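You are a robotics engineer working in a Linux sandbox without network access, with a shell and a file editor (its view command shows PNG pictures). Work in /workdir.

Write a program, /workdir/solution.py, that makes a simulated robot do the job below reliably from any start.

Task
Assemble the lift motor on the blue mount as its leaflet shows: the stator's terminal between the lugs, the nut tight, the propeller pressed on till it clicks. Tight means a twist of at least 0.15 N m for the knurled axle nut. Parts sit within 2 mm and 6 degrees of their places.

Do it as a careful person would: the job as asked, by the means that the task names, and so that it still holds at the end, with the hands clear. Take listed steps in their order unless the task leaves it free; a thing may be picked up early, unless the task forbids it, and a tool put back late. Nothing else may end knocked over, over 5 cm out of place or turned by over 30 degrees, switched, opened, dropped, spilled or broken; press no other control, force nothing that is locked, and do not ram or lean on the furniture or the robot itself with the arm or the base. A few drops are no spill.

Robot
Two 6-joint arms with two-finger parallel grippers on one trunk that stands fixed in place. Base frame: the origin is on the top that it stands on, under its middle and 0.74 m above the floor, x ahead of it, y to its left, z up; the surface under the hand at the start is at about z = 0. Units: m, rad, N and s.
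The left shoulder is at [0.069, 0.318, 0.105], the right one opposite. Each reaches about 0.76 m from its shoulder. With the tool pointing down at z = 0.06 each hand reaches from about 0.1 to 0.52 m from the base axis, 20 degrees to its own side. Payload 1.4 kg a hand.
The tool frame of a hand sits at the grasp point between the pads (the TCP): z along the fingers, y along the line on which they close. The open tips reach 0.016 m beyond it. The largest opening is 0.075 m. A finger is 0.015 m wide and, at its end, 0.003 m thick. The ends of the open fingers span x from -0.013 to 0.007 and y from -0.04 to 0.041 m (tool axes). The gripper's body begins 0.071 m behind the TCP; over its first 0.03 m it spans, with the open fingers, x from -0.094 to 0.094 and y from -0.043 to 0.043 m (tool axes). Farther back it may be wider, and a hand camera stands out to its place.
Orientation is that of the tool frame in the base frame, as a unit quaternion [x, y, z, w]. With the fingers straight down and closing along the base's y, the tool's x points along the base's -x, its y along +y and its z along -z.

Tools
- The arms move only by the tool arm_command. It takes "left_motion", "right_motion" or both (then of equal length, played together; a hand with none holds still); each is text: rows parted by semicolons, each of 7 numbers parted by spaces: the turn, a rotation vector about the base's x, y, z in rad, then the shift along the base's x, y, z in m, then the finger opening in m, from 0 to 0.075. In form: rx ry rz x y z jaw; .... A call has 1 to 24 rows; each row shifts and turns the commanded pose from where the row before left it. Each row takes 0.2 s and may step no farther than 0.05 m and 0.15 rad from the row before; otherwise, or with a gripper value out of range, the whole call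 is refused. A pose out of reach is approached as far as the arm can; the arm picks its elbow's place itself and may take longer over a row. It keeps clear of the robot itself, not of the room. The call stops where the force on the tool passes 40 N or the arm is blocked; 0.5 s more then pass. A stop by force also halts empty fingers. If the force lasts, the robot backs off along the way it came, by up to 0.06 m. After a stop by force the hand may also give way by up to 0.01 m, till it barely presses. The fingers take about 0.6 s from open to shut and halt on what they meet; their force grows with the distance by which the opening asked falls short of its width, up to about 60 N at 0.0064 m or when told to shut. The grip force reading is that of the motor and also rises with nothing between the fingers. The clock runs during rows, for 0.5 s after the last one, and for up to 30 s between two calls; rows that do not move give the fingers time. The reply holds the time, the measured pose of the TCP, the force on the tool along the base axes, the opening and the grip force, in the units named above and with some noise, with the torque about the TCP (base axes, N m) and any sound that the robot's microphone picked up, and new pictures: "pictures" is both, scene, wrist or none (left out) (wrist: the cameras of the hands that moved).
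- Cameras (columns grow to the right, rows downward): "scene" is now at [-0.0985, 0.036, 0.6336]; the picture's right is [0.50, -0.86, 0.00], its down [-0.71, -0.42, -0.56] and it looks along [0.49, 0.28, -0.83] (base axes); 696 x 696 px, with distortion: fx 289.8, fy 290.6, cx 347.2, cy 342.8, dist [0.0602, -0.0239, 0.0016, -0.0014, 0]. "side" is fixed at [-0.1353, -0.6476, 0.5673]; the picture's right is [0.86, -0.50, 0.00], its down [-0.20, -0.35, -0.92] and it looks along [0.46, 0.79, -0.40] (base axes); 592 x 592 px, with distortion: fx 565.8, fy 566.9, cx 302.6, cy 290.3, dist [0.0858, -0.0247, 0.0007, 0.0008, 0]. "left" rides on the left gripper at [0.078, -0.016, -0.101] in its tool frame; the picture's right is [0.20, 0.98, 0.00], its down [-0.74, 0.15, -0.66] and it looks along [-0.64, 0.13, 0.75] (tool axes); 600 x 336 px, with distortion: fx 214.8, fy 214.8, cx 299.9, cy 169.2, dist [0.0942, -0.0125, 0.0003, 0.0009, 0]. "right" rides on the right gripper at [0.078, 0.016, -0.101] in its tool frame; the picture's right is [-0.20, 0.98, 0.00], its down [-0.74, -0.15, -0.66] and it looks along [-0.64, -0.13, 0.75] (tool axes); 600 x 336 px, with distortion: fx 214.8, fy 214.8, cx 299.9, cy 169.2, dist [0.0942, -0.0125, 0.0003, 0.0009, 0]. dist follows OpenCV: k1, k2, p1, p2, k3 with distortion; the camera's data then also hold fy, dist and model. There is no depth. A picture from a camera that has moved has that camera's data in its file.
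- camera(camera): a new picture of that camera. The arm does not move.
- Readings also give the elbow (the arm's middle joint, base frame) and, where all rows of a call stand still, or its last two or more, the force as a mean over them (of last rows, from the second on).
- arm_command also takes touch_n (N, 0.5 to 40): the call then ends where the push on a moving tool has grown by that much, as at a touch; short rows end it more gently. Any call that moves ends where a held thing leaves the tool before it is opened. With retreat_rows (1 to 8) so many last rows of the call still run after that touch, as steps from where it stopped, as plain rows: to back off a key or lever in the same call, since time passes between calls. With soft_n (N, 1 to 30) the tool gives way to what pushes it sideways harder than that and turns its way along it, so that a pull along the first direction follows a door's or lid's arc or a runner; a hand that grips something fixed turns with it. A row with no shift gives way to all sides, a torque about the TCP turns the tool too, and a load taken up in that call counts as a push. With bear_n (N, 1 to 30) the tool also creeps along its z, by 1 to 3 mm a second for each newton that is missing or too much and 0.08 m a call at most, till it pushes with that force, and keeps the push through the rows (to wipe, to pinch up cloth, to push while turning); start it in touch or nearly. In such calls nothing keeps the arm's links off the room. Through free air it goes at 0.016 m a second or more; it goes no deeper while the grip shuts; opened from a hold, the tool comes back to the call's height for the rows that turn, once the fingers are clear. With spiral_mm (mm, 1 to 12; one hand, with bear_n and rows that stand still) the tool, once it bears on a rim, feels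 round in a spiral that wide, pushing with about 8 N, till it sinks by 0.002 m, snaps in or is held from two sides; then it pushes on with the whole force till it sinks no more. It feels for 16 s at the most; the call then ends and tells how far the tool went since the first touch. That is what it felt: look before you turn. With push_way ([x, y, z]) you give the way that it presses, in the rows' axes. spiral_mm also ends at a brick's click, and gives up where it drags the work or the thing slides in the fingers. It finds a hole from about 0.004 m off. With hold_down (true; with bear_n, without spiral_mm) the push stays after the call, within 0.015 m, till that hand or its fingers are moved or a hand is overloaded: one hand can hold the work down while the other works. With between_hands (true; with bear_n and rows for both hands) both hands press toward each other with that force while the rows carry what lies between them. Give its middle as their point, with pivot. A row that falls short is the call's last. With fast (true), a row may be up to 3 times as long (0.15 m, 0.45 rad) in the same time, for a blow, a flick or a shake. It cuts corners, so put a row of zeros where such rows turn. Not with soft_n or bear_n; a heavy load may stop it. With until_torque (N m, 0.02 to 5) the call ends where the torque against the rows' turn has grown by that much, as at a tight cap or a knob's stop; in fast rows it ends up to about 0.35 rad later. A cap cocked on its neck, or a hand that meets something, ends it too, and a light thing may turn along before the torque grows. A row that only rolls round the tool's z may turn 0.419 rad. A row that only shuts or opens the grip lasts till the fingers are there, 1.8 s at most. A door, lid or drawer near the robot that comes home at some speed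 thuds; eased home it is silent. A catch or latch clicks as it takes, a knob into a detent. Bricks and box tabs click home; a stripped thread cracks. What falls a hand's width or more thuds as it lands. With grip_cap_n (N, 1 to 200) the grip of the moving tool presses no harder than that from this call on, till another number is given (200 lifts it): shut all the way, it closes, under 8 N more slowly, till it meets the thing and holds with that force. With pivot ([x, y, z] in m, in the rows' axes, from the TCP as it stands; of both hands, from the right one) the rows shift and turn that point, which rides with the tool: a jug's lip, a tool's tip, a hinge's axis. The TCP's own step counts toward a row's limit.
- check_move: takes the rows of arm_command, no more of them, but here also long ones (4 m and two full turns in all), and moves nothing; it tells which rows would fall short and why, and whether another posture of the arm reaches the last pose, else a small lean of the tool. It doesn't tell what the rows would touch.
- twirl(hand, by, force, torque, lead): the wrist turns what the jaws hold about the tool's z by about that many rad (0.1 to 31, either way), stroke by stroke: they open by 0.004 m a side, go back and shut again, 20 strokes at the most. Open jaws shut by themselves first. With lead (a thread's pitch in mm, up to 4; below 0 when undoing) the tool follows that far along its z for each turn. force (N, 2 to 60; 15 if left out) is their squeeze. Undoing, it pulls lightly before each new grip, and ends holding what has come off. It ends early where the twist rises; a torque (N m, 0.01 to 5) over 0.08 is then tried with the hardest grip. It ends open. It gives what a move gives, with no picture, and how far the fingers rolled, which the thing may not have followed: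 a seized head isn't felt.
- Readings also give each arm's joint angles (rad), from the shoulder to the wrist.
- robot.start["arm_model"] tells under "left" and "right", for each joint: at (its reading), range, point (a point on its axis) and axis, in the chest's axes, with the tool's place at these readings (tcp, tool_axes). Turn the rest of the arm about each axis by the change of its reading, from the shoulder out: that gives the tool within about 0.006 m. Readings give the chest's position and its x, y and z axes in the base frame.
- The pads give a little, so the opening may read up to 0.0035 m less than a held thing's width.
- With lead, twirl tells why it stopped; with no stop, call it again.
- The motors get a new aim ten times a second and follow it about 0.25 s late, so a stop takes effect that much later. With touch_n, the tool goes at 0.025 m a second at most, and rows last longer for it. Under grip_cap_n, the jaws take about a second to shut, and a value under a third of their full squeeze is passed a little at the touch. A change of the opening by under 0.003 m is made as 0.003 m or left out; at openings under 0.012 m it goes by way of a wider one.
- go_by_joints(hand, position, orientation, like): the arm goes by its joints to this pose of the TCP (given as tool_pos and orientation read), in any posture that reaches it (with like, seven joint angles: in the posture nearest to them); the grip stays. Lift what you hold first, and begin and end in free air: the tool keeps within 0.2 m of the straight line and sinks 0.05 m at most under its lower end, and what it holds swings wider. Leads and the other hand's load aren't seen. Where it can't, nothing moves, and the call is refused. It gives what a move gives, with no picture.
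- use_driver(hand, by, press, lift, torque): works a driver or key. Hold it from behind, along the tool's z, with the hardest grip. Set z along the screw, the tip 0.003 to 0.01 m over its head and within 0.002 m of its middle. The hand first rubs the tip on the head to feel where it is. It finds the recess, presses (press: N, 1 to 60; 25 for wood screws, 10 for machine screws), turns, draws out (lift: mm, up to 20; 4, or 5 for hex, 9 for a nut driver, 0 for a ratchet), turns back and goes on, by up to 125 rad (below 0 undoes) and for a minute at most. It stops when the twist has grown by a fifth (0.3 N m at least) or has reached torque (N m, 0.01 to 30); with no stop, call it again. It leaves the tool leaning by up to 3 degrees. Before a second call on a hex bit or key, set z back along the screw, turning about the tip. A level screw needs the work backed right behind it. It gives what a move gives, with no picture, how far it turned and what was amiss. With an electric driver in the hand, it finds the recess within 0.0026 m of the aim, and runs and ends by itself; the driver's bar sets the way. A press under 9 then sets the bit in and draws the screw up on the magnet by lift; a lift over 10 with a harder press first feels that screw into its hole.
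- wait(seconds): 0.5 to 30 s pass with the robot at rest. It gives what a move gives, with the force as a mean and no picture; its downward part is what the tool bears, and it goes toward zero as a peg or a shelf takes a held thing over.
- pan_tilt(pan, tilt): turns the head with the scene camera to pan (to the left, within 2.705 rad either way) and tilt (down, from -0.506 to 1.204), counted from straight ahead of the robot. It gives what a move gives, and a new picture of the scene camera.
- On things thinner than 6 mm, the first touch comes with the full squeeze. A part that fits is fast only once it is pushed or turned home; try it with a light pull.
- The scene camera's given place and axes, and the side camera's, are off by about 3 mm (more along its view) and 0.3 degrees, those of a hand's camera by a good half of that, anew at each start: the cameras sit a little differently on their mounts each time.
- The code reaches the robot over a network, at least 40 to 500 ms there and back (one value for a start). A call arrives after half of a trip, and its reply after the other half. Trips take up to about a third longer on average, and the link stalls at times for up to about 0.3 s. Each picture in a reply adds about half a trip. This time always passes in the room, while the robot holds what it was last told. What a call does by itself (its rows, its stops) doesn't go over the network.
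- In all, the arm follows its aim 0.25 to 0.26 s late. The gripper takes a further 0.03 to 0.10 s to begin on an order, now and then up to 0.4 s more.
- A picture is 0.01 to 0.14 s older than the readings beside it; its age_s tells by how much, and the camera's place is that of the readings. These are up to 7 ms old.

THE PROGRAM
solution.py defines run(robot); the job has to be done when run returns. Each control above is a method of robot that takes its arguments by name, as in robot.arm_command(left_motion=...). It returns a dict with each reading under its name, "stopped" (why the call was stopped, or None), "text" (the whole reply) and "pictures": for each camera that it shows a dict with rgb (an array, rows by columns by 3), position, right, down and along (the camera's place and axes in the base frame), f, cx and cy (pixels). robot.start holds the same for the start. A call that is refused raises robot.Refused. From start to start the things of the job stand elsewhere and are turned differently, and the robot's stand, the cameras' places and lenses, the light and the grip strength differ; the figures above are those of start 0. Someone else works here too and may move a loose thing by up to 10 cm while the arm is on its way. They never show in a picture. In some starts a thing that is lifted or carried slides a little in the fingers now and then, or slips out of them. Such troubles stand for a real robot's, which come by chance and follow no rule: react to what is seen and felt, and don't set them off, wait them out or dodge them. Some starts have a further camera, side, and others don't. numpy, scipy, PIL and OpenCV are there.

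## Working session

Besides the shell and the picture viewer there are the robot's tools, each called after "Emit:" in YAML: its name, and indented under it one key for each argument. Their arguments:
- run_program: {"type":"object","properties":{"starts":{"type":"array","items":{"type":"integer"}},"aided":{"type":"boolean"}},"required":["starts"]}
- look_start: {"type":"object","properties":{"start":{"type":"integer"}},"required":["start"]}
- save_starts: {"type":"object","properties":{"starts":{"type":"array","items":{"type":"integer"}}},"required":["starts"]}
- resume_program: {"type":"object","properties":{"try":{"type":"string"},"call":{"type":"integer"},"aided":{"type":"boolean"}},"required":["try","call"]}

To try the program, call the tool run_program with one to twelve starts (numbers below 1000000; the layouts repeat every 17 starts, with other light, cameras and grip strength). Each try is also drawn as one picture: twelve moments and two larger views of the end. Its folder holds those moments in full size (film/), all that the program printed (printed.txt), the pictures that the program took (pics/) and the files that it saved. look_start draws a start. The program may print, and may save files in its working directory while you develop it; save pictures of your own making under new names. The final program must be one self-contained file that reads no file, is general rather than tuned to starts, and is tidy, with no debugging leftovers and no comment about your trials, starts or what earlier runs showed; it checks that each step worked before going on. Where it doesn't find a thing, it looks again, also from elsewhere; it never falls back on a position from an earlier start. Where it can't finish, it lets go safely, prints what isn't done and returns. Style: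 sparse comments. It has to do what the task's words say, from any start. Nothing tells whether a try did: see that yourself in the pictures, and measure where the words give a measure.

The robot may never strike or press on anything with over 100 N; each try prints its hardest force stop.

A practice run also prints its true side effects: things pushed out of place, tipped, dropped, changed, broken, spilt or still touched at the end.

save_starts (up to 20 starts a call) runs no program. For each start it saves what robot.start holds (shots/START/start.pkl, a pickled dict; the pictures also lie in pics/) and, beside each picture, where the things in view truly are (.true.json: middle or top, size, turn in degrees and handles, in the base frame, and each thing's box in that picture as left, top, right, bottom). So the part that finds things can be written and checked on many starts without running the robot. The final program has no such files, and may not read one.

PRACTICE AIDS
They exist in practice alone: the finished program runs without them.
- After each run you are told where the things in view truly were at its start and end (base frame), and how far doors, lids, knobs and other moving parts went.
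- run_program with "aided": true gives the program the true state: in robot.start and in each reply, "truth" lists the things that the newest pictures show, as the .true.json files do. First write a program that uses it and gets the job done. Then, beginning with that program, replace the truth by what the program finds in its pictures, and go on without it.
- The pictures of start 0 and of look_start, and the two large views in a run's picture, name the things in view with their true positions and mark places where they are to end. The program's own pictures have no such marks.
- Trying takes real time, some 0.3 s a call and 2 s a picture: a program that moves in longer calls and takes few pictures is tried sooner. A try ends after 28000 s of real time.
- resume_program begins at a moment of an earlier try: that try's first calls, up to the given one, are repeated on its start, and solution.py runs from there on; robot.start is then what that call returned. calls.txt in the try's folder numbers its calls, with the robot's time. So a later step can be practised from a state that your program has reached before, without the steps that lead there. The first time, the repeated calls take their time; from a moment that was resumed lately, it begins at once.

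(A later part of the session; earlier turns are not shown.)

```bash
cd /workdir; cat dev/p7_plan.py; head -c 22000 dev/p8_job.py
```

```text
class Step:
    """How a part is fitted. Heights are those of its foot above the bench.

    score, share: how well it has to match when sought and when seen close up.
    depth: how far below its top the fingertips go. rests: heights of what it may stand on.
    entry: where it meets what guides it. release: where it is let go. seat: where it ends.
    """

    def __init__(self, shape, score, share, depth, rests, entry, release, seat):
        self.shape, self.score, self.share, self.depth, self.rests = shape, score, share, depth, np.array(rests)
        self.entry, self.release, self.seat = entry, release, seat
        self.top = seat + shape.height
        self.opening = min(2 * shape.radius + 0.024, OPEN)

    def grasp(self, place, R):
        """The TCP for holding the part with the tool's axes R."""
        depth = self.depth
        if place.top[2] - self.shape.height < PEG - 0.005:
            depth = min(depth, self.shape.height - 0.001)
        return place.top - place.axis * (depth - 0.004) - R @ [0.001, 0, 0.012]


PEG, BOARD = 0.018, 0.008
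STEPS = [
    Step(BEARING, 0.82, 0.55, 0.008, [PEG, BOARD, 0], Mount.TIP, 0.045, 0.035),
    Step(SPACER, 0.78, 0.55, 0.010, [PEG, BOARD, 0], Mount.TIP, 0.047, 0.042),
    Step(BEARING, 0.82, 0.55, 0.008, [PEG, BOARD, 0], Mount.TIP, 0.054, 0.052),
    Step(STATOR, 0.60, 0.40, 0.013, [BOARD, 0], 0.0365, 0.030, 0.030),
    Step(BELL, 0.82, 0.55, 0.017, [0], 0.058, 0.036, 0.0365),
    Step(NUT, 0.58, 0.20, 0.009, [BOARD, 0], Mount.TIP, 0.0668, 0.060),
    Step(PROPELLER, 0.72, 0.35, 0.034, [0], 0.079, 0.061, 0.059),
]
PITCHES = (0.03, 0.15, 0.25, 0.35, 0.47)
ROLLS = np.linspace(-1.8, 1.8, 19)


def footprint(shape, place):
    """A part as upright cylinders: x, y, radius, height."""
    cylinders = [[*place.top[:2], shape.radius, place.top[2] + 0.004]]
    if shape is PROPELLER:
        for along in np.arange(-0.125, 0.13, 0.025):
            cylinders.append([*(place.top + place.way * along)[:2], 0.016, place.top[2] - 0.02])
    return cylinders


class Planner:
    """Chooses how the hand is turned, so that it reaches and stays clear of things."""

    def __init__(self, arm, mount, done, obstacles, chance):
        self.arm, self.mount, self.chance = arm, mount, chance
        self.obstacles = np.array([[*arm.base[:2], 0.06, 0.3], [0, 0, 0.045, 0.7]] + obstacles)
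        x, y, _ = mount.centre
        self.motor = np.array([[x, y, 0.004, Mount.TIP], [x, y, Mount.FLANGE_R, 0.033],
                               [*(mount.centre - flat(mount.yaw) * 0.034)[:2], 0.012, 0.037]]
                              + [[*screw[:2], 0.005, screw[2]] for screw in mount.screws()]
                              + [[x, y, step.shape.radius, step.top] for step in done])

    def cost(self, p, R, gap, rise):
        roll = wrap(heading_of(R) - self.arm.outward(p))
        if abs(roll) > 1.9:
            return np.inf
        margin = flat(self.arm.outward(p)) * 0.006
        q = self.arm.solve(p + margin + UP * rise, R)
        if q is None or self.arm.solve(p - margin, R, q) is None:
            return np.inf
        points = p + hand_points(gap) @ R.T
        on_motor = norm((p - self.mount.centre)[:2]) < 0.012
        cylinders = self.obstacles if on_motor else np.r_[self.obstacles, self.motor]
        beside = norm(points[:, None, :2] - cylinders[:, :2], axis=2) - cylinders[:, 2]
        room = np.maximum(beside, points[:, 2:] - cylinders[:, 3]).min(0)
        # The leaflet stands behind the work.
        overhang = max(points[:, 0].max() - max(p[0], self.mount.centre[0] + 0.07) - 0.05, 0)
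        return 3 * (np.maximum(1 - room / 0.012, 0) ** 2).sum() + 20 * overhang + 0.3 * roll ** 2 + self.chance()

    def vantage(self, point, height, rolls):
        """A pose from which the camera looks down at a point."""
        options = []
        for pitch in PITCHES + (0.6,):
            for heading in self.arm.outward(point) + rolls:
                p, R = np.r_[point[:2], height] - flat(heading) * 0.03, attitude(heading, pitch)
                options.append((2 * pitch + self.cost(p, R, OPEN, 0), p, R))
        cost, p, R = min(options, key=lambda option: option[0])
        return (p, R) if cost < np.inf else None

    def transfer(self, step, found):
        """The tool's axes for taking the part and its heading over the axle, or None."""
        seated = Place(self.mount.centre + UP * (step.entry + step.shape.height))

        @functools.cache
        def take(heading, pitch):
            R = tilted(found.axis) @ attitude(heading, pitch)
            return self.cost(step.grasp(found, R), R, step.opening, step.depth + 0.012)

        @functools.cache
        def put(heading, pitch):
            R = attitude(heading, pitch)
            return self.cost(step.grasp(seated, R), R, step.opening, 0.012)

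        lugs = self.mount.yaw + np.pi
        if step.shape is STATOR:
            pairs = [(bearing_of(found.way) + turn, lugs + turn) for turn in np.arange(12) * np.pi / 6]
        elif step.shape is PROPELLER:
            pairs = [(bearing_of(found.way) + turn + one, lugs + turn + other)
                     for turn in (-0.5, 0.5) for one in (0, np.pi) for other in (0, np.pi)]
        else:
            pairs = [(self.arm.outward(found.top) + one, self.arm.outward(seated.top) + other)
                     for one in ROLLS for other in ROLLS]
        cost, pitch, first, second = min((4 * pitch + take(first, pitch) + put(second, pitch), pitch, first, second)
                                         for pitch in PITCHES for first, second in pairs)
        note("plan", self.arm.side, cost, pitch, wrap(first - self.arm.outward(found.top)), wrap(second - self.arm.outward(seated.top)))
        return (tilted(found.axis) @ attitude(first, pitch), second) if cost < np.inf else None


class Job:
    PARKED = {"left": 0.95, "right": -0.35}

    def __init__(self, robot):
        self.robot = robot
        self.arms = self.left, self.right = Arm(robot, "left"), Arm(robot, "right")
        reach = np.min([norm(BENCH - arm.base[:2], axis=-1) for arm in self.arms], 0)
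        self.allowed = (reach > 0.08) & (reach < 0.56) & (BENCH[..., 0] > 0.03)
        self.arm, self.mount = self.left, None
        self.done, self.things, self.pegs = [], {}, []
        self.held = self.taken = self.heading = self.last_seen = None
        self.clicked, self.tries, self.random = False, 0, np.random.default_rng(0)

    @property
    def step(self):
        return STEPS[len(self.done)]

    @property
    def stack_top(self):
        return max([Mount.TIP] + [step.top for step in self.done])

    # Moving

    def check_hold(self):
        if self.held and self.arm.gap < 2 * self.step.shape.radius - 0.007:
            self.last_seen, self.held = self.held.moved(*self.arm.pose()), None
            raise Mishap("it slipped out of the fingers")

    def move(self, arm, p, R, **options):
        smooth = arm.move(p, R, **options)
        self.check_hold()
        if norm(arm.pose()[0] - p) > (0.03 if smooth else 0.012) and options.get("rest", 1):
            raise Mishap(f"something held up the {arm.side} arm")

    def foot(self):
        """The middle of the held part's underside, in tool axes."""
        return self.held.top - self.held.axis * self.step.shape.height

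    def cruising_height(self, arm):
        if self.held and arm is self.arm:
            return self.stack_top + 0.016 + max(self.foot()[2], 0.014)
        return self.stack_top + 0.045

    def rise(self, arm):
        p, R = arm.pose()
        if p[2] < self.cruising_height(arm) - 0.007:
            self.move(arm, np.r_[p[:2], self.cruising_height(arm)], R, step=0.015)

    def travel(self, arm, p, R):
        """Up, across and down."""
        height = self.cruising_height(arm)
        if norm((arm.pose()[0] - p)[:2]) > 0.02:
            self.rise(arm)
            if p[2] < height - 0.007:
                self.move(arm, np.r_[p[:2], height], R)
        self.move(arm, p, R, rest=2)

    def park(self, arm, angle=None):
        angle = self.PARKED[arm.side] if angle is None else angle
        p = arm.base + flat(angle) * 0.27 + UP * 0.15
        if norm(arm.pose()[0] - p) > 0.03:
            self.travel(arm, p, attitude(angle, 0.08))

    def use(self, arm):
        self.park(self.right if arm is self.left else self.left)
        self.arm = arm
        if not arm.sightings:
            self.calibrate(arm)

    def planner(self, arm, target):
        obstacles = list(self.pegs)
        for shape in {step.shape for step in STEPS[len(self.done) + 1:]}:
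            for place in self.things.get(shape, []):
                obstacles += footprint(shape, place)
        obstacles = [one for one in obstacles if norm(one[:2] - target.top[:2]) > 0.015]
        return Planner(arm, self.mount, self.done, obstacles, lambda: 0.4 * self.tries * self.random.random())

    # Looking

    def hide_stack(self, view):
        ring = flat(np.linspace(0, 6, 16))
        for step in self.done:
            rim = self.mount.centre + ring * (step.shape.radius + 0.002)
            view.hide(np.r_[rim + UP * step.seat, rim + UP * step.top])
        return view

    def scene(self):
        view = View(self.robot.camera(camera="scene")["pictures"]["scene"])
        cube = np.array([(x, y, z) for x in (-1, 1) for y in (-1, 1) for z in (-1, 1)]) * 0.028
        for arm in self.arms:
            p, R, _, joints = arm.chain.links(arm.q)
            view.hide(p + hand_points(arm.gap) @ R.T)
            for one, other in zip(joints, joints[1:]):
                view.hide(np.r_[one + cube, other + cube])
        self.hide_stack(view)
        for step in STEPS[len(self.done) + 1:]:
            places = [place for score, place in spot(view, step.shape, self.allowed) if score > step.score]
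            if places:
                self.things[step.shape] = places
        return view

    def overviews(self):
        """Pictures of the bench, each with less in the way or from somewhere else."""
        yield self.scene()
        for arm in self.arms:
            self.park(arm)
        yield self.scene()
        self.park(self.left, -0.6)
        yield self.scene()
        self.park(self.left)
        for pan in (-0.2, 0.45):
            self.robot.pan_tilt(pan=pan, tilt=1.0)
            yield self.scene()
        for arm, angles in ((self.left, (0.9, 0.1, -0.7)), (self.right, (0.9, 0.2))):
            for angle in angles:
                self.park(self.right if arm is self.left else self.left)
                self.park(arm, angle)
                yield self.hide_stack(arm.look())

    def find_mount(self):
        best = 0.55
        for count, view in enumerate(self.overviews()):
            score, mount = spot_mount(view, self.allowed)
            note("mount", score, mount and mount.centre, mount and mount.yaw)
            if score > best:
                best, self.mount = score, mount
            if best > 0.78 or self.mount and count > 1:
                return
        raise Trouble("the blue mount isn't in sight")

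    def calibrate(self, arm):
        """Learn the arm's errors from views of the mount."""
        outward, views = arm.outward(self.mount.centre), []
        arm.jaw = OPEN
        for roll, pitch in ((0, 0.05), (1.2, 0.1), (-1.2, 0.1), (0, 0.3), (0.6, 0.15), (-0.6, 0.15)):
            p = self.mount.centre + flat(outward + roll) * 0.015 + UP * (self.stack_top + 0.052)
            self.travel(arm, p, attitude(outward + roll, pitch))
            views.append(arm.look())
            if len(views) < 4:
                continue
            seat_camera(arm, views)
            arm.sightings, arm.errors = [], np.zeros(12)
            for view in views:
                doubt = (0.005, 0.02) if arm.sightings else (0.015, 0.08)
                if self.mount.track(arm.mask(view), *doubt):
                    arm.learn(view, self.mount.tip, view.weight)
            note("cal", arm.side, [v.support for v in views], arm.errors, arm.lens_shift)
            if len(arm.sightings) >= 4:
                return
        if len(arm.sightings) < 2:
            arm.sightings = []
            raise Mishap(f"the {arm.side} hand's camera doesn't make out the mount")

    def sight(self):
        """A hand view whose pose is measured against the mount."""
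        view = self.arm.look()
        if not (self.mount.track(view, 0.004, 0.015) or self.mount.track(self.arm.mask(view), 0.01, 0.05)):
            raise Mishap("the mount isn't in sight")
        return view

    def by_reach(self, point):
        able = [arm for arm in self.arms if norm(self.mount.centre - arm.base) < 0.49]
        if not able:
            raise Trouble("the mount is out of reach")
        return sorted(able, key=lambda arm: norm(point - arm.base))

    def inspect(self, guess):
        """Look for the part round a place, with a hand camera from a safe height."""
        step, arm = self.step, self.by_reach(guess.top)[0]
        for rolls in (ROLLS[::2], np.array([1.0, 1.4]), np.array([-1.0, -1.4])):
            pose = self.planner(arm, guess).vantage(guess.top, self.stack_top + 0.045, rolls)
            if pose is None:
                continue
            self.use(arm)
            arm.jaw = OPEN
            self.travel(arm, *pose)
            view = self.hide_stack(arm.look())
            near = self.allowed & (norm(BENCH - guess.top[:2], axis=-1) < 0.16)
            for score, place in spot(view, step.shape, near)[:3]:
                found, share = step.shape.fit(view, place, [0.01, 0.01, 0.006], 0.12 if step.shape is BELL else 0.01, 12)
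                note("inspect", score, share, found.top, found.way, true(step.shape, found))
                if score > step.score - 0.14 and share > step.share * 0.8:
                    break
            else:
                return None
            if step.shape is not STATOR or found.way is not None:
                return found
            guess = found
        return None

    def guesses(self):
        """Where the part may be: the likely places of each overview, and the doubtful ones last."""
        step, doubtful = self.step, []
        for view in self.overviews():
            for score, place in spot(view, step.shape, self.allowed):
                if score > step.score:
                    yield place
                elif score > step.score - 0.14:
                    doubtful.append((score, place))
        yield from [place for _, place in sorted(doubtful, key=lambda pair: -pair[0])[:8]]

    def find(self):
        found, tried = self.last_seen and self.inspect(self.last_seen), []
        if found:
            return found
        for guess in self.guesses():
            if all(norm((guess.top - top)[:2]) > 0.02 for top in tried):
                tried.append(guess.top)
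                found = self.inspect(guess)
                if found:
                    return found
        raise Mishap("it isn't in sight")

    def over_axle(self, place):
        return norm((place.top - self.mount.centre)[:2]) < 0.006

    def on_axle(self, view, guess):
        """The part as it sits on the axle, or None."""
        shape, best = self.step.shape, (None, self.step.share * 0.6)
        if self.step.top < Mount.TIP:
            rim = self.mount.centre + flat(np.linspace(0, 6, 12)) * 0.0045
            view.hide(np.r_[rim + UP * self.step.top, rim + UP * Mount.TIP])
        for rise in (0, 0.008, 0.018):
            top = self.mount.centre + UP * (guess.top[2] + rise)
            found, share = shape.fit(view, Place(top, UP, guess.way), [0.0003, 0.0003, 0.005], 0.01, 4)
            note("axle", share, found.top - self.mount.centre, found.way, true(shape, found))
            if share > best[1] + 0.1 * bool(best[0]) and norm((found.top - top)[:2]) < 0.002:
                best = (found, share)
        return best[0]

    def measure(self, guess, reach):
        """The part under the open hand, and the TCP as the same picture has it."""
        step, shape, arm = self.step, self.step.shape, self.arm
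        if self.over_axle(guess):
            view = self.sight()
            found = self.on_axle(view, guess)
            if found is None:
                raise Mishap("it isn't on the axle")
            return found, arm.tool(view)[0]
        view = arm.look()
        found, share = shape.fit(view, guess, [0.01, 0.01, 0.008], 0.12 if shape is BELL else 0.01, reach)
        note("measure", share, found.top, found.axis[:2], found.way, true(shape, found))
        if share < step.share:
            raise Mishap("it isn't where it was")
        rises = step.rests + shape.height - found.top[2]
        if shape in (SPACER, NUT) and np.abs(rises).min() < 0.006:
            # Their outlines give the distance poorly: take the height from what they stand on.
            rise = rises[np.argmin(np.abs(rises) - 0.003 * (step.rests == step.rests[0]))]
            ray = found.top - view.t
            spread = [0.01, 0.01, 0.0005 if shape is SPACER else 0.001]
            found = shape.fit(view, Place(found.top + ray * rise / ray[2]), spread, 0.005, 2)[0]
        elif reach > 10 and shape in (BEARING, STATOR) and abs(rises[0]) < (0.004 if self.done or self.tries else 0.007):
            before = arm.eye(view.q)
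            view.t = view.t + UP * rises[0]
            arm.learn(view, found.top + UP * rises[0], np.array([[0, 0, 1500.0, 0, 0, 0]]))
            found = found.within(*before).moved(*arm.eye(view.q))
        return found, arm.pose(view.q)[0]

    def regard(self, view):
        """Bring the held part's place in the fingers up to date."""
        self.check_hold()
        shape, (p, R) = self.step.shape, self.arm.tool(view)
        tight, loose = ([0.001, 0.0001, 0.0002], [0.002, 0.0001, 0.004]) if shape is SPACER else (
            [0.002, 0.001, 0.0007], [0.005, 0.002, 0.005])
        guess = self.held.moved(p, R)
        found, share = shape.fit(view, guess, R @ np.diag(tight) ** 2 @ R.T, 0.01 if shape is SPACER else 0.02, 3)
        slid, better = shape.fit(view, guess, R @ np.diag(loose) ** 2 @ R.T, 0.15, 14)
        note(" held", share, found.within(p, R).top, found.within(p, R).axis[:2], better, slid.within(p, R).top)
        if better > share + 0.2:
            found, share = slid, better
        if share > 0.15:
            self.held = found.within(p, R)
        if shape is BEARING:
            self.arm.middle = self.held.top[1]

    # Handling

    def settle(self, found, R, lift, slack, reach=8):
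        """Set the open fingers `lift` above their hold on the part. Returns its place, the TCP and the miss."""
        arm = self.arm
        for count in range(6):
            found, p = self.measure(found, 8 if count else reach)
            self.last_seen = found
            miss = self.step.grasp(found, R) + found.axis * lift - p
            note(" miss", miss)
            if norm(miss[:2]) < slack * (1 + count / 4) and abs(miss[2]) < (0.008 if lift else 0.002 + count / 3000):
                return found, p, miss
            if norm(miss) > 0.006:
                self.move(arm, arm.pose()[0] + miss, R, step=0.01, rest=2)
            else:
                arm.nudge(arm.pose()[0], miss)
        raise Mishap("the fingers don't get round it")

    def straddle(self, guess, R):
        """Bring the open fingers down round the part. Returns its place, also in tool axes."""
        step, arm = self.step, self.arm
        arm.jaw, lift = step.opening, step.depth + 0.012
        self.travel(arm, step.grasp(guess, R) + guess.axis * lift, R)
        found, _, miss = self.settle(guess, R, lift, 0.003, 18)
        R = tilted(found.axis) @ tilted(guess.axis).T @ R
        self.move(arm, arm.pose()[0] + miss - found.axis * lift, R, step=0.01, rest=2)
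        found, p, _ = self.settle(found, R, 0, 0.0015)
        return found, found.within(p, arm.pose()[1])

    def grips(self):
        return abs(self.arm.gap - 2 * self.step.shape.radius + 0.0015) < 0.0027

    def take(self, found):
        step, shape = self.step, self.step.shape
        self.last_seen = found
        for arm in self.by_reach(found.top):
            plan = self.planner(arm, found).transfer(step, found)
            if plan:
                break
        else:
            raise Mishap("neither hand reaches it")
        self.use(arm)
        R, self.heading = plan
        found, held = self.straddle(found, R)
        arm.grip(0)
        note("grip", arm.gap)
        if not self.grips():
            raise Mishap("the fingers didn't close on it")
        held.top[1] = arm.middle
        self.held = held
        if not self.over_axle(found):
            self.taken = found, heading_of(R)
        if abs(found.top[2] - shape.height - PEG) < 0.004:
            self.pegs.append([*found.top[:2], 0.007, 0.024])
        self.regard(arm.look())

    def lift(self):
        arm, found = self.arm, self.last_seen
        p, R = arm.pose()
        if self.step.shape is PROPELLER and not self.over_axle(found):
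            # A blade may lie under the mount's flange.
            offset = (found.top - self.mount.centre) * [1, 1, 0]
            away = offset - found.way * np.clip(offset @ found.way, -0.14, 0.14)
            if norm(away) < 0.06:
                p = p + UP * 0.006
                self.move(arm, p, R, step=0.004)
                p = p + away * (0.068 / norm(away) - 1)
                self.move(arm, p, R, step=0.01)
        self.move(arm, p + UP * 0.02, R, step=0.007, rest=0)

    def upright(self):
        """The tool's axes that hold the part upright and turned as the leaflet shows."""
        R = attitude(self.heading, 0)
        R = tilted(R @ self.held.axis).T @ R
        return R if self.held.way is None else rot(UP * self.misturn(R @ self.held.way)) @ R

    def misturn(self, way):
        return wrap(self.mount.yaw + np.pi - bearing_of(way), np.pi if self.step.shape is PROPELLER else 2 * np.pi)

    def gauge(self):
        """The held part's foot from the mount's middle, and how far the arm's own figure for it is off."""
        view = self.sight()
        self.regard(view)
        p, R = self.arm.tool(view)
        foot = p + R @ self.foot()
        note(" foot", view.support, foot - self.mount.centre, (R @ self.held.axis)[:2], true(self.step.shape, Place(foot)))
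        return foot - self.mount.centre, foot - self.foot_point()

    def foot_point(self):
        p, R = self.arm.pose()
        return p + R @ self.foot()

    def carry(self, foot, **options):
        R = self.upright()
        self.move(self.arm, self.mount.centre + foot - R @ self.foot(), R, rest=2, **options)

    def aim(self, height, slack):
        """Centre the held part over the axle, allowing for the arc on which the shoulder will lower it."""
        arm, fine = self.arm, slack < 0.001
        for count in range(8):
            foot, error = self.gauge()
            arc = arm.levers(self.foot_point())[:, 1]
            miss = UP * height - foot + fine * (arc / arc[2] - UP) * (height - self.step.entry)
            askew = norm(rotvec(self.upright() @ arm.pose()[1].T) * [1, 1, 1.7 * (self.held.way is not None)])
            if fine and askew > 0.06 and count < 3 or norm(miss) > 0.006:
                self.carry(foot + miss - error, step=0.01)
            elif norm(miss[:2]) > slack * (1 + count / 10) or abs(miss[2]) > 0.003:
                arm.nudge(self.foot_point(), miss)
            else:
                return error
        raise Mishap("it doesn't come to rest over the axle")

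    def enter(self, error):
        """Lower the part by the shoulder alone. Tells whether its guide took it."""
        step, arm = self.step, self.arm
        start, height = arm.q, self.foot_point()[2] + error[2]
        enough = min(0.006, 0.7 * (step.entry - step.release))
        for depth in (0.003, 0.007, 0.011, 0.015):
            goal = arm.q.copy()
            goal[1] = start[1] + (step.entry - depth - height) / arm.levers(self.foot_point())[2, 1]
            arm.follow(np.linspace(arm.q, goal, 3)[1:], free=False)
            note(" enter", self.foot_point() + error - self.mount.centre, arm.reading("ft_force") / 1000)
            if self.foot_point()[2] + error[2] < step.entry - enough:
                break
        depth = step.entry - self.gauge()[0][2]
        if depth > enough * 0.7:
            return True
        if step.shape is SPACER or self.tries:
            # It stands on the rim, which tells how far from the camera it really is.
            ray = self.held.top - arm.lens_t - arm.lens_shift
            self.held.top += ray * (depth - 0.0007) / (arm.pose()[1] @ ray)[2]
        arm.follow([start], rest=2, free=False)
        return False

    def place(self):
        step, arm = self.step, self.arm
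        R, clear, arm.heard = self.upright(), self.stack_top + 0.016, ""
        self.travel(arm, self.mount.centre + UP * clear - R @ self.foot(), R)
        error = self.aim(clear, 0.004 if step.entry > 0.07 else 0.002)
        self.carry(UP * (step.entry + 0.005) - error, step=0.008)
        for _ in range(4):
            error = self.aim(step.entry + 0.005, 0.0007)
            if self.enter(error):
                break
        else:
            raise Mishap("it doesn't go onto the axle")
        for extra in (0, 0.005, 0.01):
            if self.foot_point()[2] + error[2] < step.release + 0.002:
                break
            self.carry(UP * (step.release - extra) - error, step=0.006, free=False)
            note(" lower", self.foot_point() + error - self.mount.centre, arm.reading("ft_force") / 1000)
        if step.shape is PROPELLER:
            self.click()
        self.let_go()

    def click(self):
        arm = self.arm
        for force in (14, 20, 26, 32):
            arm.press(self.foot_point(), force)
            note(" press", self.foot_point() - self.mount.centre, arm.reading("ft_force") / 1000, arm.heard)
            self.check_hold()
            self.clicked = "snap" in arm.heard or "click" in arm.heard
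            if self.clicked:
                return
        arm.relax()
        raise Mishap("it doesn't click")

    def release(self):
        arm, opening = self.arm, 2 * self.step.shape.radius + 0.014
        arm.relax()
        arm.grip(opening)
        if arm.gap < opening - 0.005:
            # The fingers press on something round them: ease off, or it would hold the hand.
            arm.grip(arm.gap - 0.003)

    def let_go(self):
        self.last_seen, self.held = self.held.moved(*self.arm.pose()), None
        self.release()
        p, R = self.arm.pose()
        self.move(self.arm, np.r_[p[:2], max(self.stack_top, self.last_seen.top[2]) + 0.04], R, step=0.012)

    def put_back(self):
        """Set the held part down where it was taken, or beside its peg."""
        taken, self.heading = self.taken
        spot, rest = taken.top * [1, 1, 0], taken.top[2] - self.step.shape.height
        if rest > PEG - 0.004:
            spot, rest = spot + flat(bearing_of(self.mount.centre - spot)) * 0.025, BOARD
        R = attitude(self.heading, 0)
        R = tilted(R @ self.held.axis).T @ R
        self.travel(self.arm, spot + UP * (rest + 0.012) - R @ self.foot(), R)
        self.move(self.arm, spot + UP * (rest - 0.002) - R @ self.foot(), R, step=0.004, free=False, rest=2)
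        self.let_go()

    def tighten(self, nut):
        """Screw the nut down stroke by stroke, until it has stood the twist twice in a row."""
        step, arm, swing, stops = self.step, self.left, 1.1, 0
        self.use(arm)
        R = attitude(arm.outward(nut.top) + swing, 0)
        nut = self.straddle(nut, R)[0]
        for _ in range(32):
            low = nut.top[2] < step.top + 0.003
            arm.grip(0)
            if not self.grips():
                raise Mishap("the fingers didn't close on it")
            p, turned = arm.po
```

```bash
cd /workdir; tail -c +21500 dev/p8_job.py; cat dev/dbg.py dev/summ.py
```

```text
        """Screw the nut down stroke by stroke, until it has stood the twist twice in a row."""
        step, arm, swing, stops = self.step, self.left, 1.1, 0
        self.use(arm)
        R = attitude(arm.outward(nut.top) + swing, 0)
        nut = self.straddle(nut, R)[0]
        for _ in range(32):
            low = nut.top[2] < step.top + 0.003
            arm.grip(0)
            if not self.grips():
                raise Mishap("the fingers didn't close on it")
            p, turned = arm.pose()
            arm.move(p - UP * 0.0005, rot(-2 * swing * UP) @ turned, twist=0.04 if low else 0.13, free=False,
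                     until_torque=0.22)
            stops = stops + 1 if low and "torque" in str(arm.reply["stopped"]) else 0
            note("stroke", nut.top - self.mount.centre, arm.q[5], arm.reading("moment")[2], arm.reading("ft_force") / 1000, stops)
            self.release()
            if stops > 1:
                return self.rise(arm)
            self.move(arm, p, R, rest=2)
            nut = self.settle(nut, R, 0, 0.003)[0]
        raise Mishap("it doesn't come tight")

    def examine(self):
        """The part on the axle, or None if it isn't there."""
        step, seen = self.step, self.last_seen
        if not seen or norm((seen.top - self.mount.centre)[:2]) > 0.012:
            return None
        arm = self.arm
        for roll in (0, 0.8, -0.8):
            if roll or norm((arm.pose()[0] - self.mount.centre)[:2]) > 0.02:
                heading = arm.outward(self.mount.centre) + roll
                self.travel(arm, self.mount.centre + UP * max(self.cruising_height(arm), step.top + 0.04),
                            attitude(heading, 0.1))
            found = self.on_axle(self.sight(), Place(UP * step.top, UP, seen.way))
            if found:
                return found
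        return None

    def fit(self):
        """Work on the present step, from wherever it was left, until the part is seen in its place."""
        step = self.step
        if self.held and self.tries % 3 == 2:
            self.put_back()
        for _ in range(3):
            if not self.held:
                found = self.examine()
                if found and step.shape is NUT and found.top[2] < step.release + NUT.height + 0.002:
                    return self.tighten(found)
                if found and found.top[2] < step.top + 0.003 and (step.shape is not PROPELLER or self.clicked):
                    if found.way is None or abs(self.misturn(found.way)) < 0.08:
                        return
                self.take(found or self.find())
                if self.clicked:
                    self.carry(self.foot_point() - self.mount.centre, free=False)
                    self.let_go()
                    continue
                self.lift()
            self.place()
        raise Mishap("it doesn't sit in its place")

    def recover(self):
        self.arm.relax()
        if self.held and self.arm.gap < 2 * self.step.shape.radius - 0.007:
            self.held = None
        if not self.held and self.arm.gap < self.step.opening - 0.004:
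            self.arm.grip(self.step.opening)
        self.rise(self.arm)

    def assemble(self):
        self.find_mount()
        for arm in self.by_reach(self.mount.centre):
            self.use(arm)
        for step in STEPS:
            self.last_seen = None
            for self.tries in range(7):
                try:
                    note("==", step.shape.name, self.tries)
                    if self.tries:
                        self.recover()
                    self.fit()
                    break
                except Mishap as mishap:
                    note("MISHAP", mishap)
                    reason = mishap
            else:
                raise Trouble(f"{step.shape.name}: {reason}")
            self.done.append(step)

    def withdraw(self):
        """Leave the hands empty and clear of the work."""
        with suppress(Mishap, self.robot.Refused):
            if self.held:
                self.put_back()
        for arm in self.arms:
            with suppress(Mishap, self.robot.Refused):
                if self.held and arm is self.arm:
                    self.let_go()
                self.park(arm)


def run(robot):
    robot = Spy(robot)  # debug
    job = Job(robot)
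    JOB[:] = [job]  # debug
    try:
        job.assemble()
        print("The lift motor is assembled.")
    except (Trouble, Mishap, robot.Refused) as trouble:
        print(f"Not done: {', '.join(step.shape.name for step in STEPS[len(job.done):])} ({trouble}).")
    finally:  # debug
        dump(robot)  # debug
    job.withdraw()


import pickle
np.set_printoptions(precision=4, suppress=True, linewidth=170)
LOG, TAG, JOB = [], [''], []
class Spy:
    def __init__(s, robot): s.r = robot; s.start = robot.start; s.Refused = robot.Refused
    def __getattr__(s, name):
        f = getattr(s.r, name)
        def call(**kw):
            import sys
            fr = fr0 = sys._getframe(1); names = []
            while fr is not None and len(names) < 9: names.append(fr.f_code.co_name); fr = fr.f_back
            r = f(**kw)
            cmd = fr0.f_locals.get('commands') if name == 'arm_command' else None
            j = JOB[0] if JOB else None
            e = dict(call=name, kw=kw, r=r, tag=(STEPS[min(len(j.done), 6)].shape.name + ':' + '<'.join(n for n in names if n not in ('look', 'send', 'follow', 'move', 'run', 'assemble', 'fit'))) if j else TAG[0])
            if cmd is not None: e['cmd'] = np.array(cmd); e['side'] = fr0.f_locals['self'].side; e['goal'] = fr0.f_back.f_locals.get('last')
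            if name == 'camera':
                e['cam'] = kw['camera']
                for a in j.arms if j else []:
                    if a.side == kw['camera']: e['cal'] = (a.errors.copy(), a.lens_shift.copy())
            if j and j.mount: e['mount'] = (j.mount.centre, j.mount.yaw)
            if j: e['held'] = j.held and (j.held.top.copy(), j.held.axis.copy()); e['done'] = len(j.done)
            if j:
                pl = lambda p: p and (p.top.copy(), p.axis.copy(), p.way)
                e['state'] = dict(arms=[dict(errors=a.errors.copy(), sightings=list(a.sightings), bias=a.bias.copy(), lens_shift=a.lens_shift.copy(), middle=a.middle) for a in j.arms], arm=j.arm.side, pegs=list(j.pegs), held=pl(j.held), last_seen=pl(j.last_seen), heading=j.heading, taken=j.taken and (pl(j.taken[0]), j.taken[1]))
            LOG.append(e)
            x = [l for l in r['text'].split('\n') if not l.startswith(('left_', 'right_', 'clock', 'chest', 'head', 'left joints', 'right joints', 'stops so', 'taken', 'fingers rolled', 'strokes'))]
            if x: OUT.append('   ! %d %s %s' % (len(LOG), name, x))
            return r
        return call
OUT = []
def dump(robot):
    pickle.dump([dict(call='start', r=robot.start)] + LOG, open('log.pkl', 'wb')); open('notes.txt', 'w').write('\n'.join(OUT) + '\n')
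    print('calls', len(LOG), 'clock', [e['r']['clock'] for e in LOG if 'clock' in e['r']][-1:], [l[:90] for l in OUT if 'MISHAP' in l or '!' in l and 'snap' not in l and 'torque grew' not in l][:12])
def truth(r, name): return [t for t in r.get('truth', []) if name in t['name'] and 'leaf' not in t['name']]
def true(shape, place):
    T = truth([e for e in LOG if 'cam' in e][-1]['r'], {'bearing': 'ball', 'bell': 'rotor bell'}.get(shape.name, shape.name))
    if not T: return ''
    t = min(T, key=lambda t: norm(np.array(t['centre']) - place.top))
    return 'T(%d %d z%d-%d t%s y%s)' % (*[round(v * 1000) for v in t['centre'][:2] + t['foot_top_z']], t['tilt'], t['yaw'])
def note(*a):
    def f(v):
        if isinstance(v, np.ndarray): return '[' + ' '.join('%.1f' % x for x in v * 1000) + ']'
        if isinstance(v, (float, np.floating)): return '%.3f' % v
        return str(v)
    OUT.append('%d ' % len(LOG) + ' '.join(f(v) for v in a))
import sys,re,glob
for pat in sys.argv[1:]:
  for d in sorted(glob.glob(f'/workdir/runs/{pat}*')):
    try: lines=open(d+'/notes.txt').read().split('\n')
    except FileNotFoundError: continue
    out=[];cur=None
    for l in lines:
        w=l.split()
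        if len(w)<2: continue
        if w[1]=='==': cur=dict(name=w[2][:4]+('' if w[3]=='0' else '#'+w[3]),at=int(w[0]),insp=0,miss=0,foot=0,enter=0,stroke=0,plan='',mis='',ax=''); out.append(cur)
        if cur is None: continue
        k={'inspect':'insp'}.get(w[1],w[1])
        if k in ('insp','miss','foot','enter','stroke'): cur[k]+=1
        if k=='plan': cur['plan']+=w[2][0]+w[4][1:4]
        if k=='MISHAP': cur['mis']=' !'+' '.join(w[2:9])
    print(d.split('/')[-1],' | '.join('%s@%d %s i%d m%d f%d e%d%s%s'%(c['name'],c['at'],c['plan'],c['insp'],c['miss'],c['foot'],c['enter'],' s%d'%c['stroke'] if c['stroke'] else '',c['mis']) for c in out))
```

```bash
cd /workdir; cat dev/p3_vis.py dev/p4_cal.py dev/p5_part.py
```

```text
def tint(view, name):
    """A colour feature of the picture, white-balanced on its grey parts."""
    if "rgb" not in view.cache:
        rgb = view.rgb.astype(np.float32)
        pixels = rgb[::4, ::4].reshape(-1, 3)
        level = pixels.mean(1)
        pale = pixels[(level > np.percentile(level, 45)) & (np.ptp(pixels, axis=1) < 0.3 * level)]
        pale = pale if len(pale) > 200 else pixels
        cast = np.median(pale / pale.mean(1, keepdims=True), axis=0)
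        view.cache["rgb"] = rgb / (cast * np.percentile(pale.mean(1), 30))
    if name not in view.cache:
        r, g, b = np.moveaxis(blur(view.cache["rgb"], 0.6), 2, 0)
        level = (r + g + b) / 3
        view.cache[name] = {
            "light": lambda: level,
            "dark": lambda: -np.minimum(level, 0.9),
            "blue": lambda: b - r,
            "red": lambda: r - (g + b) / 2,
            "yellow": lambda: (r + g) / 2 - b,
            "green": lambda: g - r,
            "brass": lambda: (g - b) / (level + 0.3),
            "any": lambda: np.log(np.dstack([r, g, b]) + 0.2) / 1.7,
        }[name]()
    return view.cache[name]


def normals(view, points, tangents, outwards):
    uv = view.project(points)
    along = view.project(points + tangents * 1e-4) - uv
    across = np.c_[along[:, 1], -along[:, 0]] / (norm(along, axis=1)[:, None] + 1e-12)
    side = (across * (view.project(points + outwards * 1e-4) - uv)).sum(1)
    return uv, across * np.where(side < 0, -1, 1)[:, None]


def contrast(image, inner, outer):
    """How far the image falls between two places; with several layers, how much it changes."""
    fall = sample(image, inner) - sample(image, outer)
    return norm(fall, axis=-1) if image.ndim == 3 else fall


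def seek_edges(image, uv, across, reach):
    """The steepest fall of the image along each normal: its place and its height."""
    steps = np.arange(-reach - 1, reach + 1.01, 0.25)
    line = uv[:, None] + steps[None, :, None] * across[:, None]
    fall = contrast(image, line[:, :-8], line[:, 8:])
    best = fall.argmax(1)
    rows, k = np.arange(len(uv)), np.clip(best, 1, fall.shape[1] - 2)
    a, b, c = fall[rows, k - 1], fall[rows, k], fall[rows, k + 1]
    offset = steps[4 + k] + 0.25 * np.clip((a - c) / np.minimum(2 * (a - 2 * b + c), -1e-9), -1, 1)
    return uv + offset[:, None] * across, np.where(best == k, b, 0)


def refine(residuals, x, prior, spread, scale, robust=True, rounds=3):
    """Gauss-Newton. Returns the estimate, the information in the data, and the residuals."""
    weight = np.diag(1 / np.asarray(spread) ** 2)
    for _ in range(rounds):
        r = residuals(x)
        J = np.array([(residuals(x + d) - r) / 1e-5 for d in np.eye(len(x)) * 1e-5]).T
        w = 1 / (1 + (r / scale) ** 2) ** 2 / (2 * scale) ** 2 if robust else np.full(len(r), scale ** -2)
        information = J.T @ (J * w[:, None])
        x = x - np.linalg.solve(information + weight, J.T @ (r * w) + weight @ (x - prior))
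    return x, information, residuals(x)


class Mount:
    """The blue mount. Heights are above the bench."""
    HALF, PLATE_NEAR, PLATE_FAR = 0.050, 0.003, 0.0054
    SCREW, SCREW_TOP = 0.040, 0.01055
    FLANGE_R, FLANGE = 0.03115, 0.0301
    TIP = 0.0702

    def __init__(self, centre, yaw):
        self.centre, self.yaw = np.array([centre[0], centre[1], 0.0]), yaw
        self.tip = self.centre + UP * self.TIP

    def outline(self, eye):
        """Points on the borders of the blue area, with the way out of it."""
        points, outwards = [], []
        for way in flat(self.yaw + np.arange(4) * np.pi / 2):
            z = self.PLATE_NEAR if (eye - self.centre) @ way > self.HALF else self.PLATE_FAR
            for s in np.linspace(-0.04, 0.04, 27):
                points.append(way * self.HALF + np.cross(UP, way) * s + UP * z)
                outwards.append(way)
        for way in flat(self.yaw + np.radians(np.arange(-148, 149, 4))):
            points.append(way * self.FLANGE_R + UP * self.FLANGE)
            outwards.append(-way)
        return np.array(points) + self.centre, np.array(outwards)

    def screws(self):
        corners = flat(self.yaw + np.pi / 4 + np.arange(4) * np.pi / 2)
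        return self.centre + corners * self.SCREW * np.sqrt(2) + UP * self.SCREW_TOP

    def align(self, view, reach):
        """Turn the view so that the plate's outline lies roughly on the blue area."""
        blue = np.clip(tint(view, "blue") / (tint(view, "light") + 0.1) / 0.6, 0, 1)
        mask = np.full(blue.shape, 0, np.float32)
        corners = self.centre + flat(self.yaw + np.pi / 4 + np.arange(4) * np.pi / 2) * self.HALF * np.sqrt(2)
        rim = np.concatenate([np.linspace(corners[i - 1], corners[i], 6) for i in range(4)]) + UP * self.PLATE_FAR
        flange = self.centre + flat(np.arange(0, 6.28, 0.2)) * self.FLANGE_R + UP * self.FLANGE
        cv2.fillPoly(mask, [view.project(rim).round().astype(np.int32)], 1.0)
        cv2.fillPoly(mask, [view.project(flange).round().astype(np.int32)], 0.0)
        padded = cv2.copyMakeBorder(blue.astype(np.float32) - 0.3, *[reach] * 4, cv2.BORDER_CONSTANT, value=0)
        dv, du = np.unravel_index(cv2.matchTemplate(padded, mask, cv2.TM_CCORR).argmax(), (2 * reach + 1,) * 2)
        uv = view.project(self.centre)
        seen, aimed = view.rays([uv + [du - reach, dv - reach], uv])
        view.R = rot(np.cross(seen / norm(seen), aimed / norm(aimed))) @ view.R

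    def track(self, view, shift, turn):
        """Correct the view's pose against the mount, from a guess good to `shift` and `turn`."""
        pivot, t0, R0 = self.tip, view.t.copy(), view.R.copy()

        def place(x):
            view.R, view.t = rot(x[3:]) @ R0, pivot + x[:3] + rot(x[3:]) @ (t0 - pivot)

        self.align(view, int(np.clip(2000 * shift + 300 * turn, 8, 60)))
        x = np.r_[0.0, 0.0, 0.0, rotvec(view.R @ R0.T)]
        x[:3] = t0 - pivot - rot(x[3:]) @ (t0 - pivot)
        blue, light = tint(view, "blue"), tint(view, "light")
        pits = blur(light, 2.0) - blur(light, 0.5)
        grid = np.stack(np.meshgrid(*[np.arange(-2, 2.01, 0.2)] * 2), -1).reshape(-1, 2)
        for reach in (10, 6, 3, 2, 1.5):
            place(x)
            points, outwards = self.outline(view.t)
            uv, across = normals(view, points, np.cross(UP, outwards), outwards)
            found, fall = seek_edges(blue, uv, across, reach)
            beyond = found + 3 * across
            good = (view.shows(uv) & (fall > 0.16) & (sample(light, beyond) > 0.5)
                    & (np.abs(sample(blue, beyond)) < 0.2))
            heads, seen = [], []
            for screw in self.screws() if reach < 3 else []:
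                near = view.project(screw) + grid
                depth = map_coordinates(pits, near.T[::-1], order=3, prefilter=False, mode="nearest")
                if view.shows(near).all() and depth.max() > 0.06 and np.abs(grid[depth.argmax()]).max() < 1.9:
                    heads.append(screw)
                    seen.append(near[depth.argmax()])

            def residuals(x):
                place(x)
                edges = ((view.project(points[good]) - found[good]) * across[good]).sum(1)
                dots = (view.project(np.reshape(heads, (-1, 3))) - np.reshape(seen, (-1, 2))).ravel()
                return np.r_[edges, dots, dots, dots, dots]

            x, information, r = refine(residuals, x, np.zeros(6), [shift] * 3 + [turn] * 3, max(0.5, reach / 4))
        doubt = np.linalg.inv(information + np.eye(6)) + np.diag([0.0005] * 3 + [0.003] * 3) ** 2
        view.weight = np.linalg.cholesky(np.linalg.inv(doubt)).T
        view.support = int((np.abs(r[:good.sum()]) < 0.6).sum())
        view.debug = (found[good], np.reshape(seen, (-1, 2)), r)
        return view.support >= 35


def seat_camera(arm, views):
    """Where the hand camera really sits, from where it shows the open fingertips."""
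    light = np.minimum(np.max([tint(view, "light") for view in views], axis=0), 1.05)
    probe = View.__new__(View)
    probe.K, probe.dist, probe.R, probe.t = views[0].K, views[0].dist, arm.lens_R, arm.lens_t
    tips = np.array([[0.006, -0.0389, 0.014], [0.006, 0.0389, 0.014]])
    seen = []
    for uv in np.round(probe.project(tips) + [0, 6]):
        patch = cv2.resize(cv2.getRectSubPix(light, (41, 41), tuple(uv)), None, fx=5, fy=5,
                           interpolation=cv2.INTER_CUBIC)
        dark, bright = np.percentile(patch[-50:], 15), np.median(patch[:50])
        labels = cv2.connectedComponents((patch < (dark + bright) / 2).astype(np.uint8))[1]
        if bright < 1.5 * dark or not labels[-1].any():
            return False
        rows, columns = np.nonzero(labels == np.bincount(labels[-1][labels[-1] > 0]).argmax())
        seen.append(uv + (np.c_[columns, rows][:600].mean(0) - 102) / 5)

    def residuals(shift):
        probe.t = arm.lens_t + shift
        return (probe.project(tips) - seen).ravel()

    shift = least_squares(lambda x: np.r_[residuals(x) / 0.4, x / 0.003], np.zeros(3), x_scale=0.001).x
    r = residuals(shift)
    if norm(shift) > 0.009 or np.abs(r).max() > 1.5:
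        return False
    arm.lens_shift = shift
    return True


class Place:
    """Where a part is: the middle of its top, its axis, and the way its terminal or blades point."""

    def __init__(self, top, axis=UP, way=None):
        self.top, self.axis, self.way = top, axis, way

    def moved(self, p, R):
        return Place(p + R @ self.top, R @ self.axis, None if self.way is None else R @ self.way)

    def within(self, p, R):
        return self.moved(-R.T @ p, R.T)


def around(axis, angles):
    """Directions square to a nearly upright axis, by their bearings."""
    return flat(angles) @ tilted(axis).T


class Shape:
    """A turned part, known by the circles on which a colour ends.

    A circle is (colour, radius, depth below the top, +1 if the colour lies inside it or -1,
    and the arc that shows, in degrees from the side that faces the camera).
    """

    def __init__(self, name, radius, height, contrast, circles):
        self.name, self.radius, self.height, self.contrast, self.circles = name, radius, height, contrast, circles

    def edges(self, eye, top, axis):
        near = np.cross(np.cross(axis, eye - top), axis)
        near /= norm(near)
        for colour, radius, depth, sign, (first, last) in self.circles:
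            angles = np.radians(np.linspace(first, last, max(3, int((last - first) * (radius + 0.004) * 7))))
            angles = np.r_[angles, -angles]
            ways = np.outer(np.cos(angles), near) + np.outer(np.sin(angles), np.cross(axis, near))
            yield colour, ways * radius - axis * depth, np.cross(axis, ways), ways * sign

    def align(self, view, top, axis, reach):
        """The place, across the line of sight, where the circles match best."""
        shifts = np.stack(np.meshgrid(*[np.arange(-reach, reach + 1)] * 2), -1).reshape(-1, 1, 2)
        score, count = 0, 0
        for colour, points, tangents, outwards in self.edges(view.t, top, axis):
            uv, across = normals(view, top + points[::2], tangents[::2], outwards[::2])
            fall = contrast(tint(view, colour), uv - 1.5 * across + shifts, uv + 1.5 * across + shifts)
            score, count = score + np.arcsinh(fall / self.contrast).sum(1), count + len(uv)
        ray = view.rays(view.project(top) + shifts[score.argmax()])[0]
        return view.t + ray * ((top - view.t) @ axis) / (ray @ axis)

    def direction(self, view, top, axis, guess):
        return None

    def fit(self, view, guess, spread, tilt, reach):
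        """The part's place and the share of its circles seen, from a guess good to `spread` and `tilt`."""
        top, axis = guess.top, guess.axis
        sides = np.linalg.svd(axis[None])[2][1:]
        scale = np.linalg.cholesky(spread) if np.ndim(spread) == 2 else np.diag(spread)
        x = np.r_[np.linalg.solve(scale, self.align(view, top, axis, reach) - top), 0, 0, 0]
        for reach in (3, 2, 1.5):
            turn, rows, count = rot(x[3:5] @ sides), [], 0
            for colour, points, tangents, outwards in self.edges(view.t, top + scale @ x[:3], turn @ axis):
                uv, across = normals(view, top + scale @ x[:3] + points, tangents, outwards)
                found, fall = seek_edges(tint(view, colour), uv, across, reach)
                shown = view.shows(uv)
                rows.append(np.c_[points @ turn, found, across][shown & (fall > self.contrast / 2)])
                count += shown.sum()
            rows = np.concatenate(rows)

            def residuals(x):
                uv = view.project(top + scale @ x[:3] + rows[:, :3] @ rot(x[3:5] @ sides).T)
                return ((uv - rows[:, 3:5]) * rows[:, 5:]).sum(1) + x[5]

            x, information, r = refine(residuals, x, np.zeros(6), [1, 1, 1, tilt, tilt, 0.2], reach / 2.5)
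        view.debug = (rows, r, information, x)
        top, axis = top + scale @ x[:3], rot(x[3:5] @ sides) @ axis
        angle = self.direction(view, top, axis, None if guess.way is None else bearing_of(tilted(axis).T @ guess.way))
        place = Place(top, axis, None if angle is None else around(axis, angle))
        return place, (np.abs(r) < 0.6).sum() / max(count, 12)


class Stator(Shape):
    ANGLES = np.radians(np.arange(0, 360, 2))

    def terminal(self, view, top, axis):
        """Roughly which way the terminal points, or None if it doesn't show."""
        points = around(axis, self.ANGLES)[:, None] * np.linspace(0.031, 0.038, 4)[:, None] - axis * 0.020
        sight = view.t - top - points
        rises = np.linspace(0, 0.020, 6)[:, None, None, None]
        passes = norm(np.cross(points + sight * rises / (sight @ axis)[..., None], axis), axis=-1).min(0)
        uv = view.project(top + points)
        orange = sample(tint(view, "yellow"), uv) > 0.25 * sample(tint(view, "light"), uv) + 0.08
        share = (orange & (passes > 0.027) & view.shows(uv)).mean(1)
        window = uniform_filter1d(share, 11, mode="wrap")
        if window.max() < 0.4:
            return None
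        offsets = wrap(self.ANGLES - self.ANGLES[window.argmax()])
        return self.ANGLES[window.argmax()] + np.average(offsets, weights=share * (np.abs(offsets) < 0.3))

    def direction(self, view, top, axis, guess):
        """The bearing of the tooth that carries the terminal."""
        seen = self.terminal(view, top, axis)
        guess = guess if seen is None else seen
        if guess is None:
            return None
        points = around(axis, self.ANGLES)[:, None] * np.array([[0.022], [0.0232]]) - axis * 0.0018
        copper = sample(tint(view, "red"), view.project(top + points)).mean(1)
        copper -= uniform_filter1d(copper, 15, mode="wrap")
        facing = np.maximum(np.cos(self.ANGLES - bearing_of(view.t - top)), 0) ** 2
        return guess + wrap(np.angle((copper * facing) @ np.exp(12j * self.ANGLES)) / 12 - guess, np.pi / 6)


class Propeller(Shape):
    """Known by the dark outline of its spinner."""
    DEPTHS = np.r_[0.022 * np.linspace(0.1, 1, 30) ** 2, np.linspace(0.024, 0.034, 6)]
    RADII = 0.0186 * (1 - (1 - np.minimum(DEPTHS / 0.022, 1)) ** 2) ** 0.6
    PROFILE = np.array([RADII, DEPTHS, np.arctan(np.gradient(RADII, DEPTHS))])

    def edges(self, eye, top, axis):
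        yield from super().edges(eye, top, axis)
        near = np.cross(np.cross(axis, eye - top), axis)
        radius, depth, slope = self.PROFILE
        cosine = (radius - np.tan(slope) * ((eye - top) @ axis + depth)) / norm(near)
        keep = np.tile(np.abs(cosine) < 1, 2)
        angles = np.outer([1, -1], np.arccos(np.clip(cosine, -1, 1))).ravel()[keep, None]
        radius, depth, slope = np.tile(self.PROFILE, 2)[:, keep, None]
        ways = (np.cos(angles) * near + np.sin(angles) * np.cross(axis, near)) / norm(near)
        points, outwards = ways * radius - axis * depth, ways * np.cos(slope) + axis * np.sin(slope)
        yield "dark", points, np.cross(outwards, top + points - eye), outwards

    def direction(self, view, top, axis, guess):
        """The bearing of the blades."""
        angles = guess + np.radians(np.arange(-30, 30.1, 0.5))
        along, across = np.meshgrid(np.outer([1, -1], np.linspace(0.045, 0.125, 12)), np.linspace(-1, 1, 9))
        across = across * np.interp(np.abs(along), [0.045, 0.07, 0.13], [0.017, 0.018, 0.008])
        points = (around(axis, angles)[:, None] * along.reshape(-1, 1)
                  + around(axis, angles + np.pi / 2)[:, None] * across.reshape(-1, 1))
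        uv = view.project(top - axis * 0.028 + points)
        shown = view.shows(uv)
        dark = (shown * sample(tint(view, "dark"), uv)).sum(1) - 0.9 * 10
        dark /= shown.sum(1) + 10
        if np.ptp(dark) < 0.1:
            return guess
        return np.average(angles, weights=np.maximum(dark - dark.max() + 0.2 * np.ptp(dark), 0))


WHOLE = (5, 175)
BEARING = Shape("bearing", 0.011, 0.007, 0.12, [("red", 0.00928, 0, 1, WHOLE), ("red", 0.00583, 0.00018, -1, WHOLE)])
SPACER = Shape("spacer", 0.007, 0.010, 0.10, [("brass", 0.00665, 0, 1, (95, 175)), ("brass", 0.0064, 0.01, 1, (5, 80)),
                                              ("brass", 0.00645, 0.005, 1, (84, 90))])
STATOR = Stator("stator", 0.025, 0.022, 0.12, [("green", 0.02014, 0.0009, 1, WHOLE), ("light", 0.0174, 0, -1, WHOLE)])
BELL = Shape("bell", 0.029, 0.028, 0.12, [("red", 0.02926, 0.005, 1, (100, 175)), ("red", 0.02914, 0.0089, 1, (5, 75)),
                                          ("red", 0.0089, 0, -1, WHOLE)])
NUT = Shape("nut", 0.013, 0.019, 0.16, [("any", 0.00385, 0, -1, WHOLE), ("any", 0.0124, 0, 1, WHOLE),
                                        ("any", 0.0124, 0.0135, 1, (5, 70))])
PROPELLER = Propeller("propeller", 0.019, 0.040, 0.2, [("dark", 0.0187, 0.040, 1, (5, 75))])
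```

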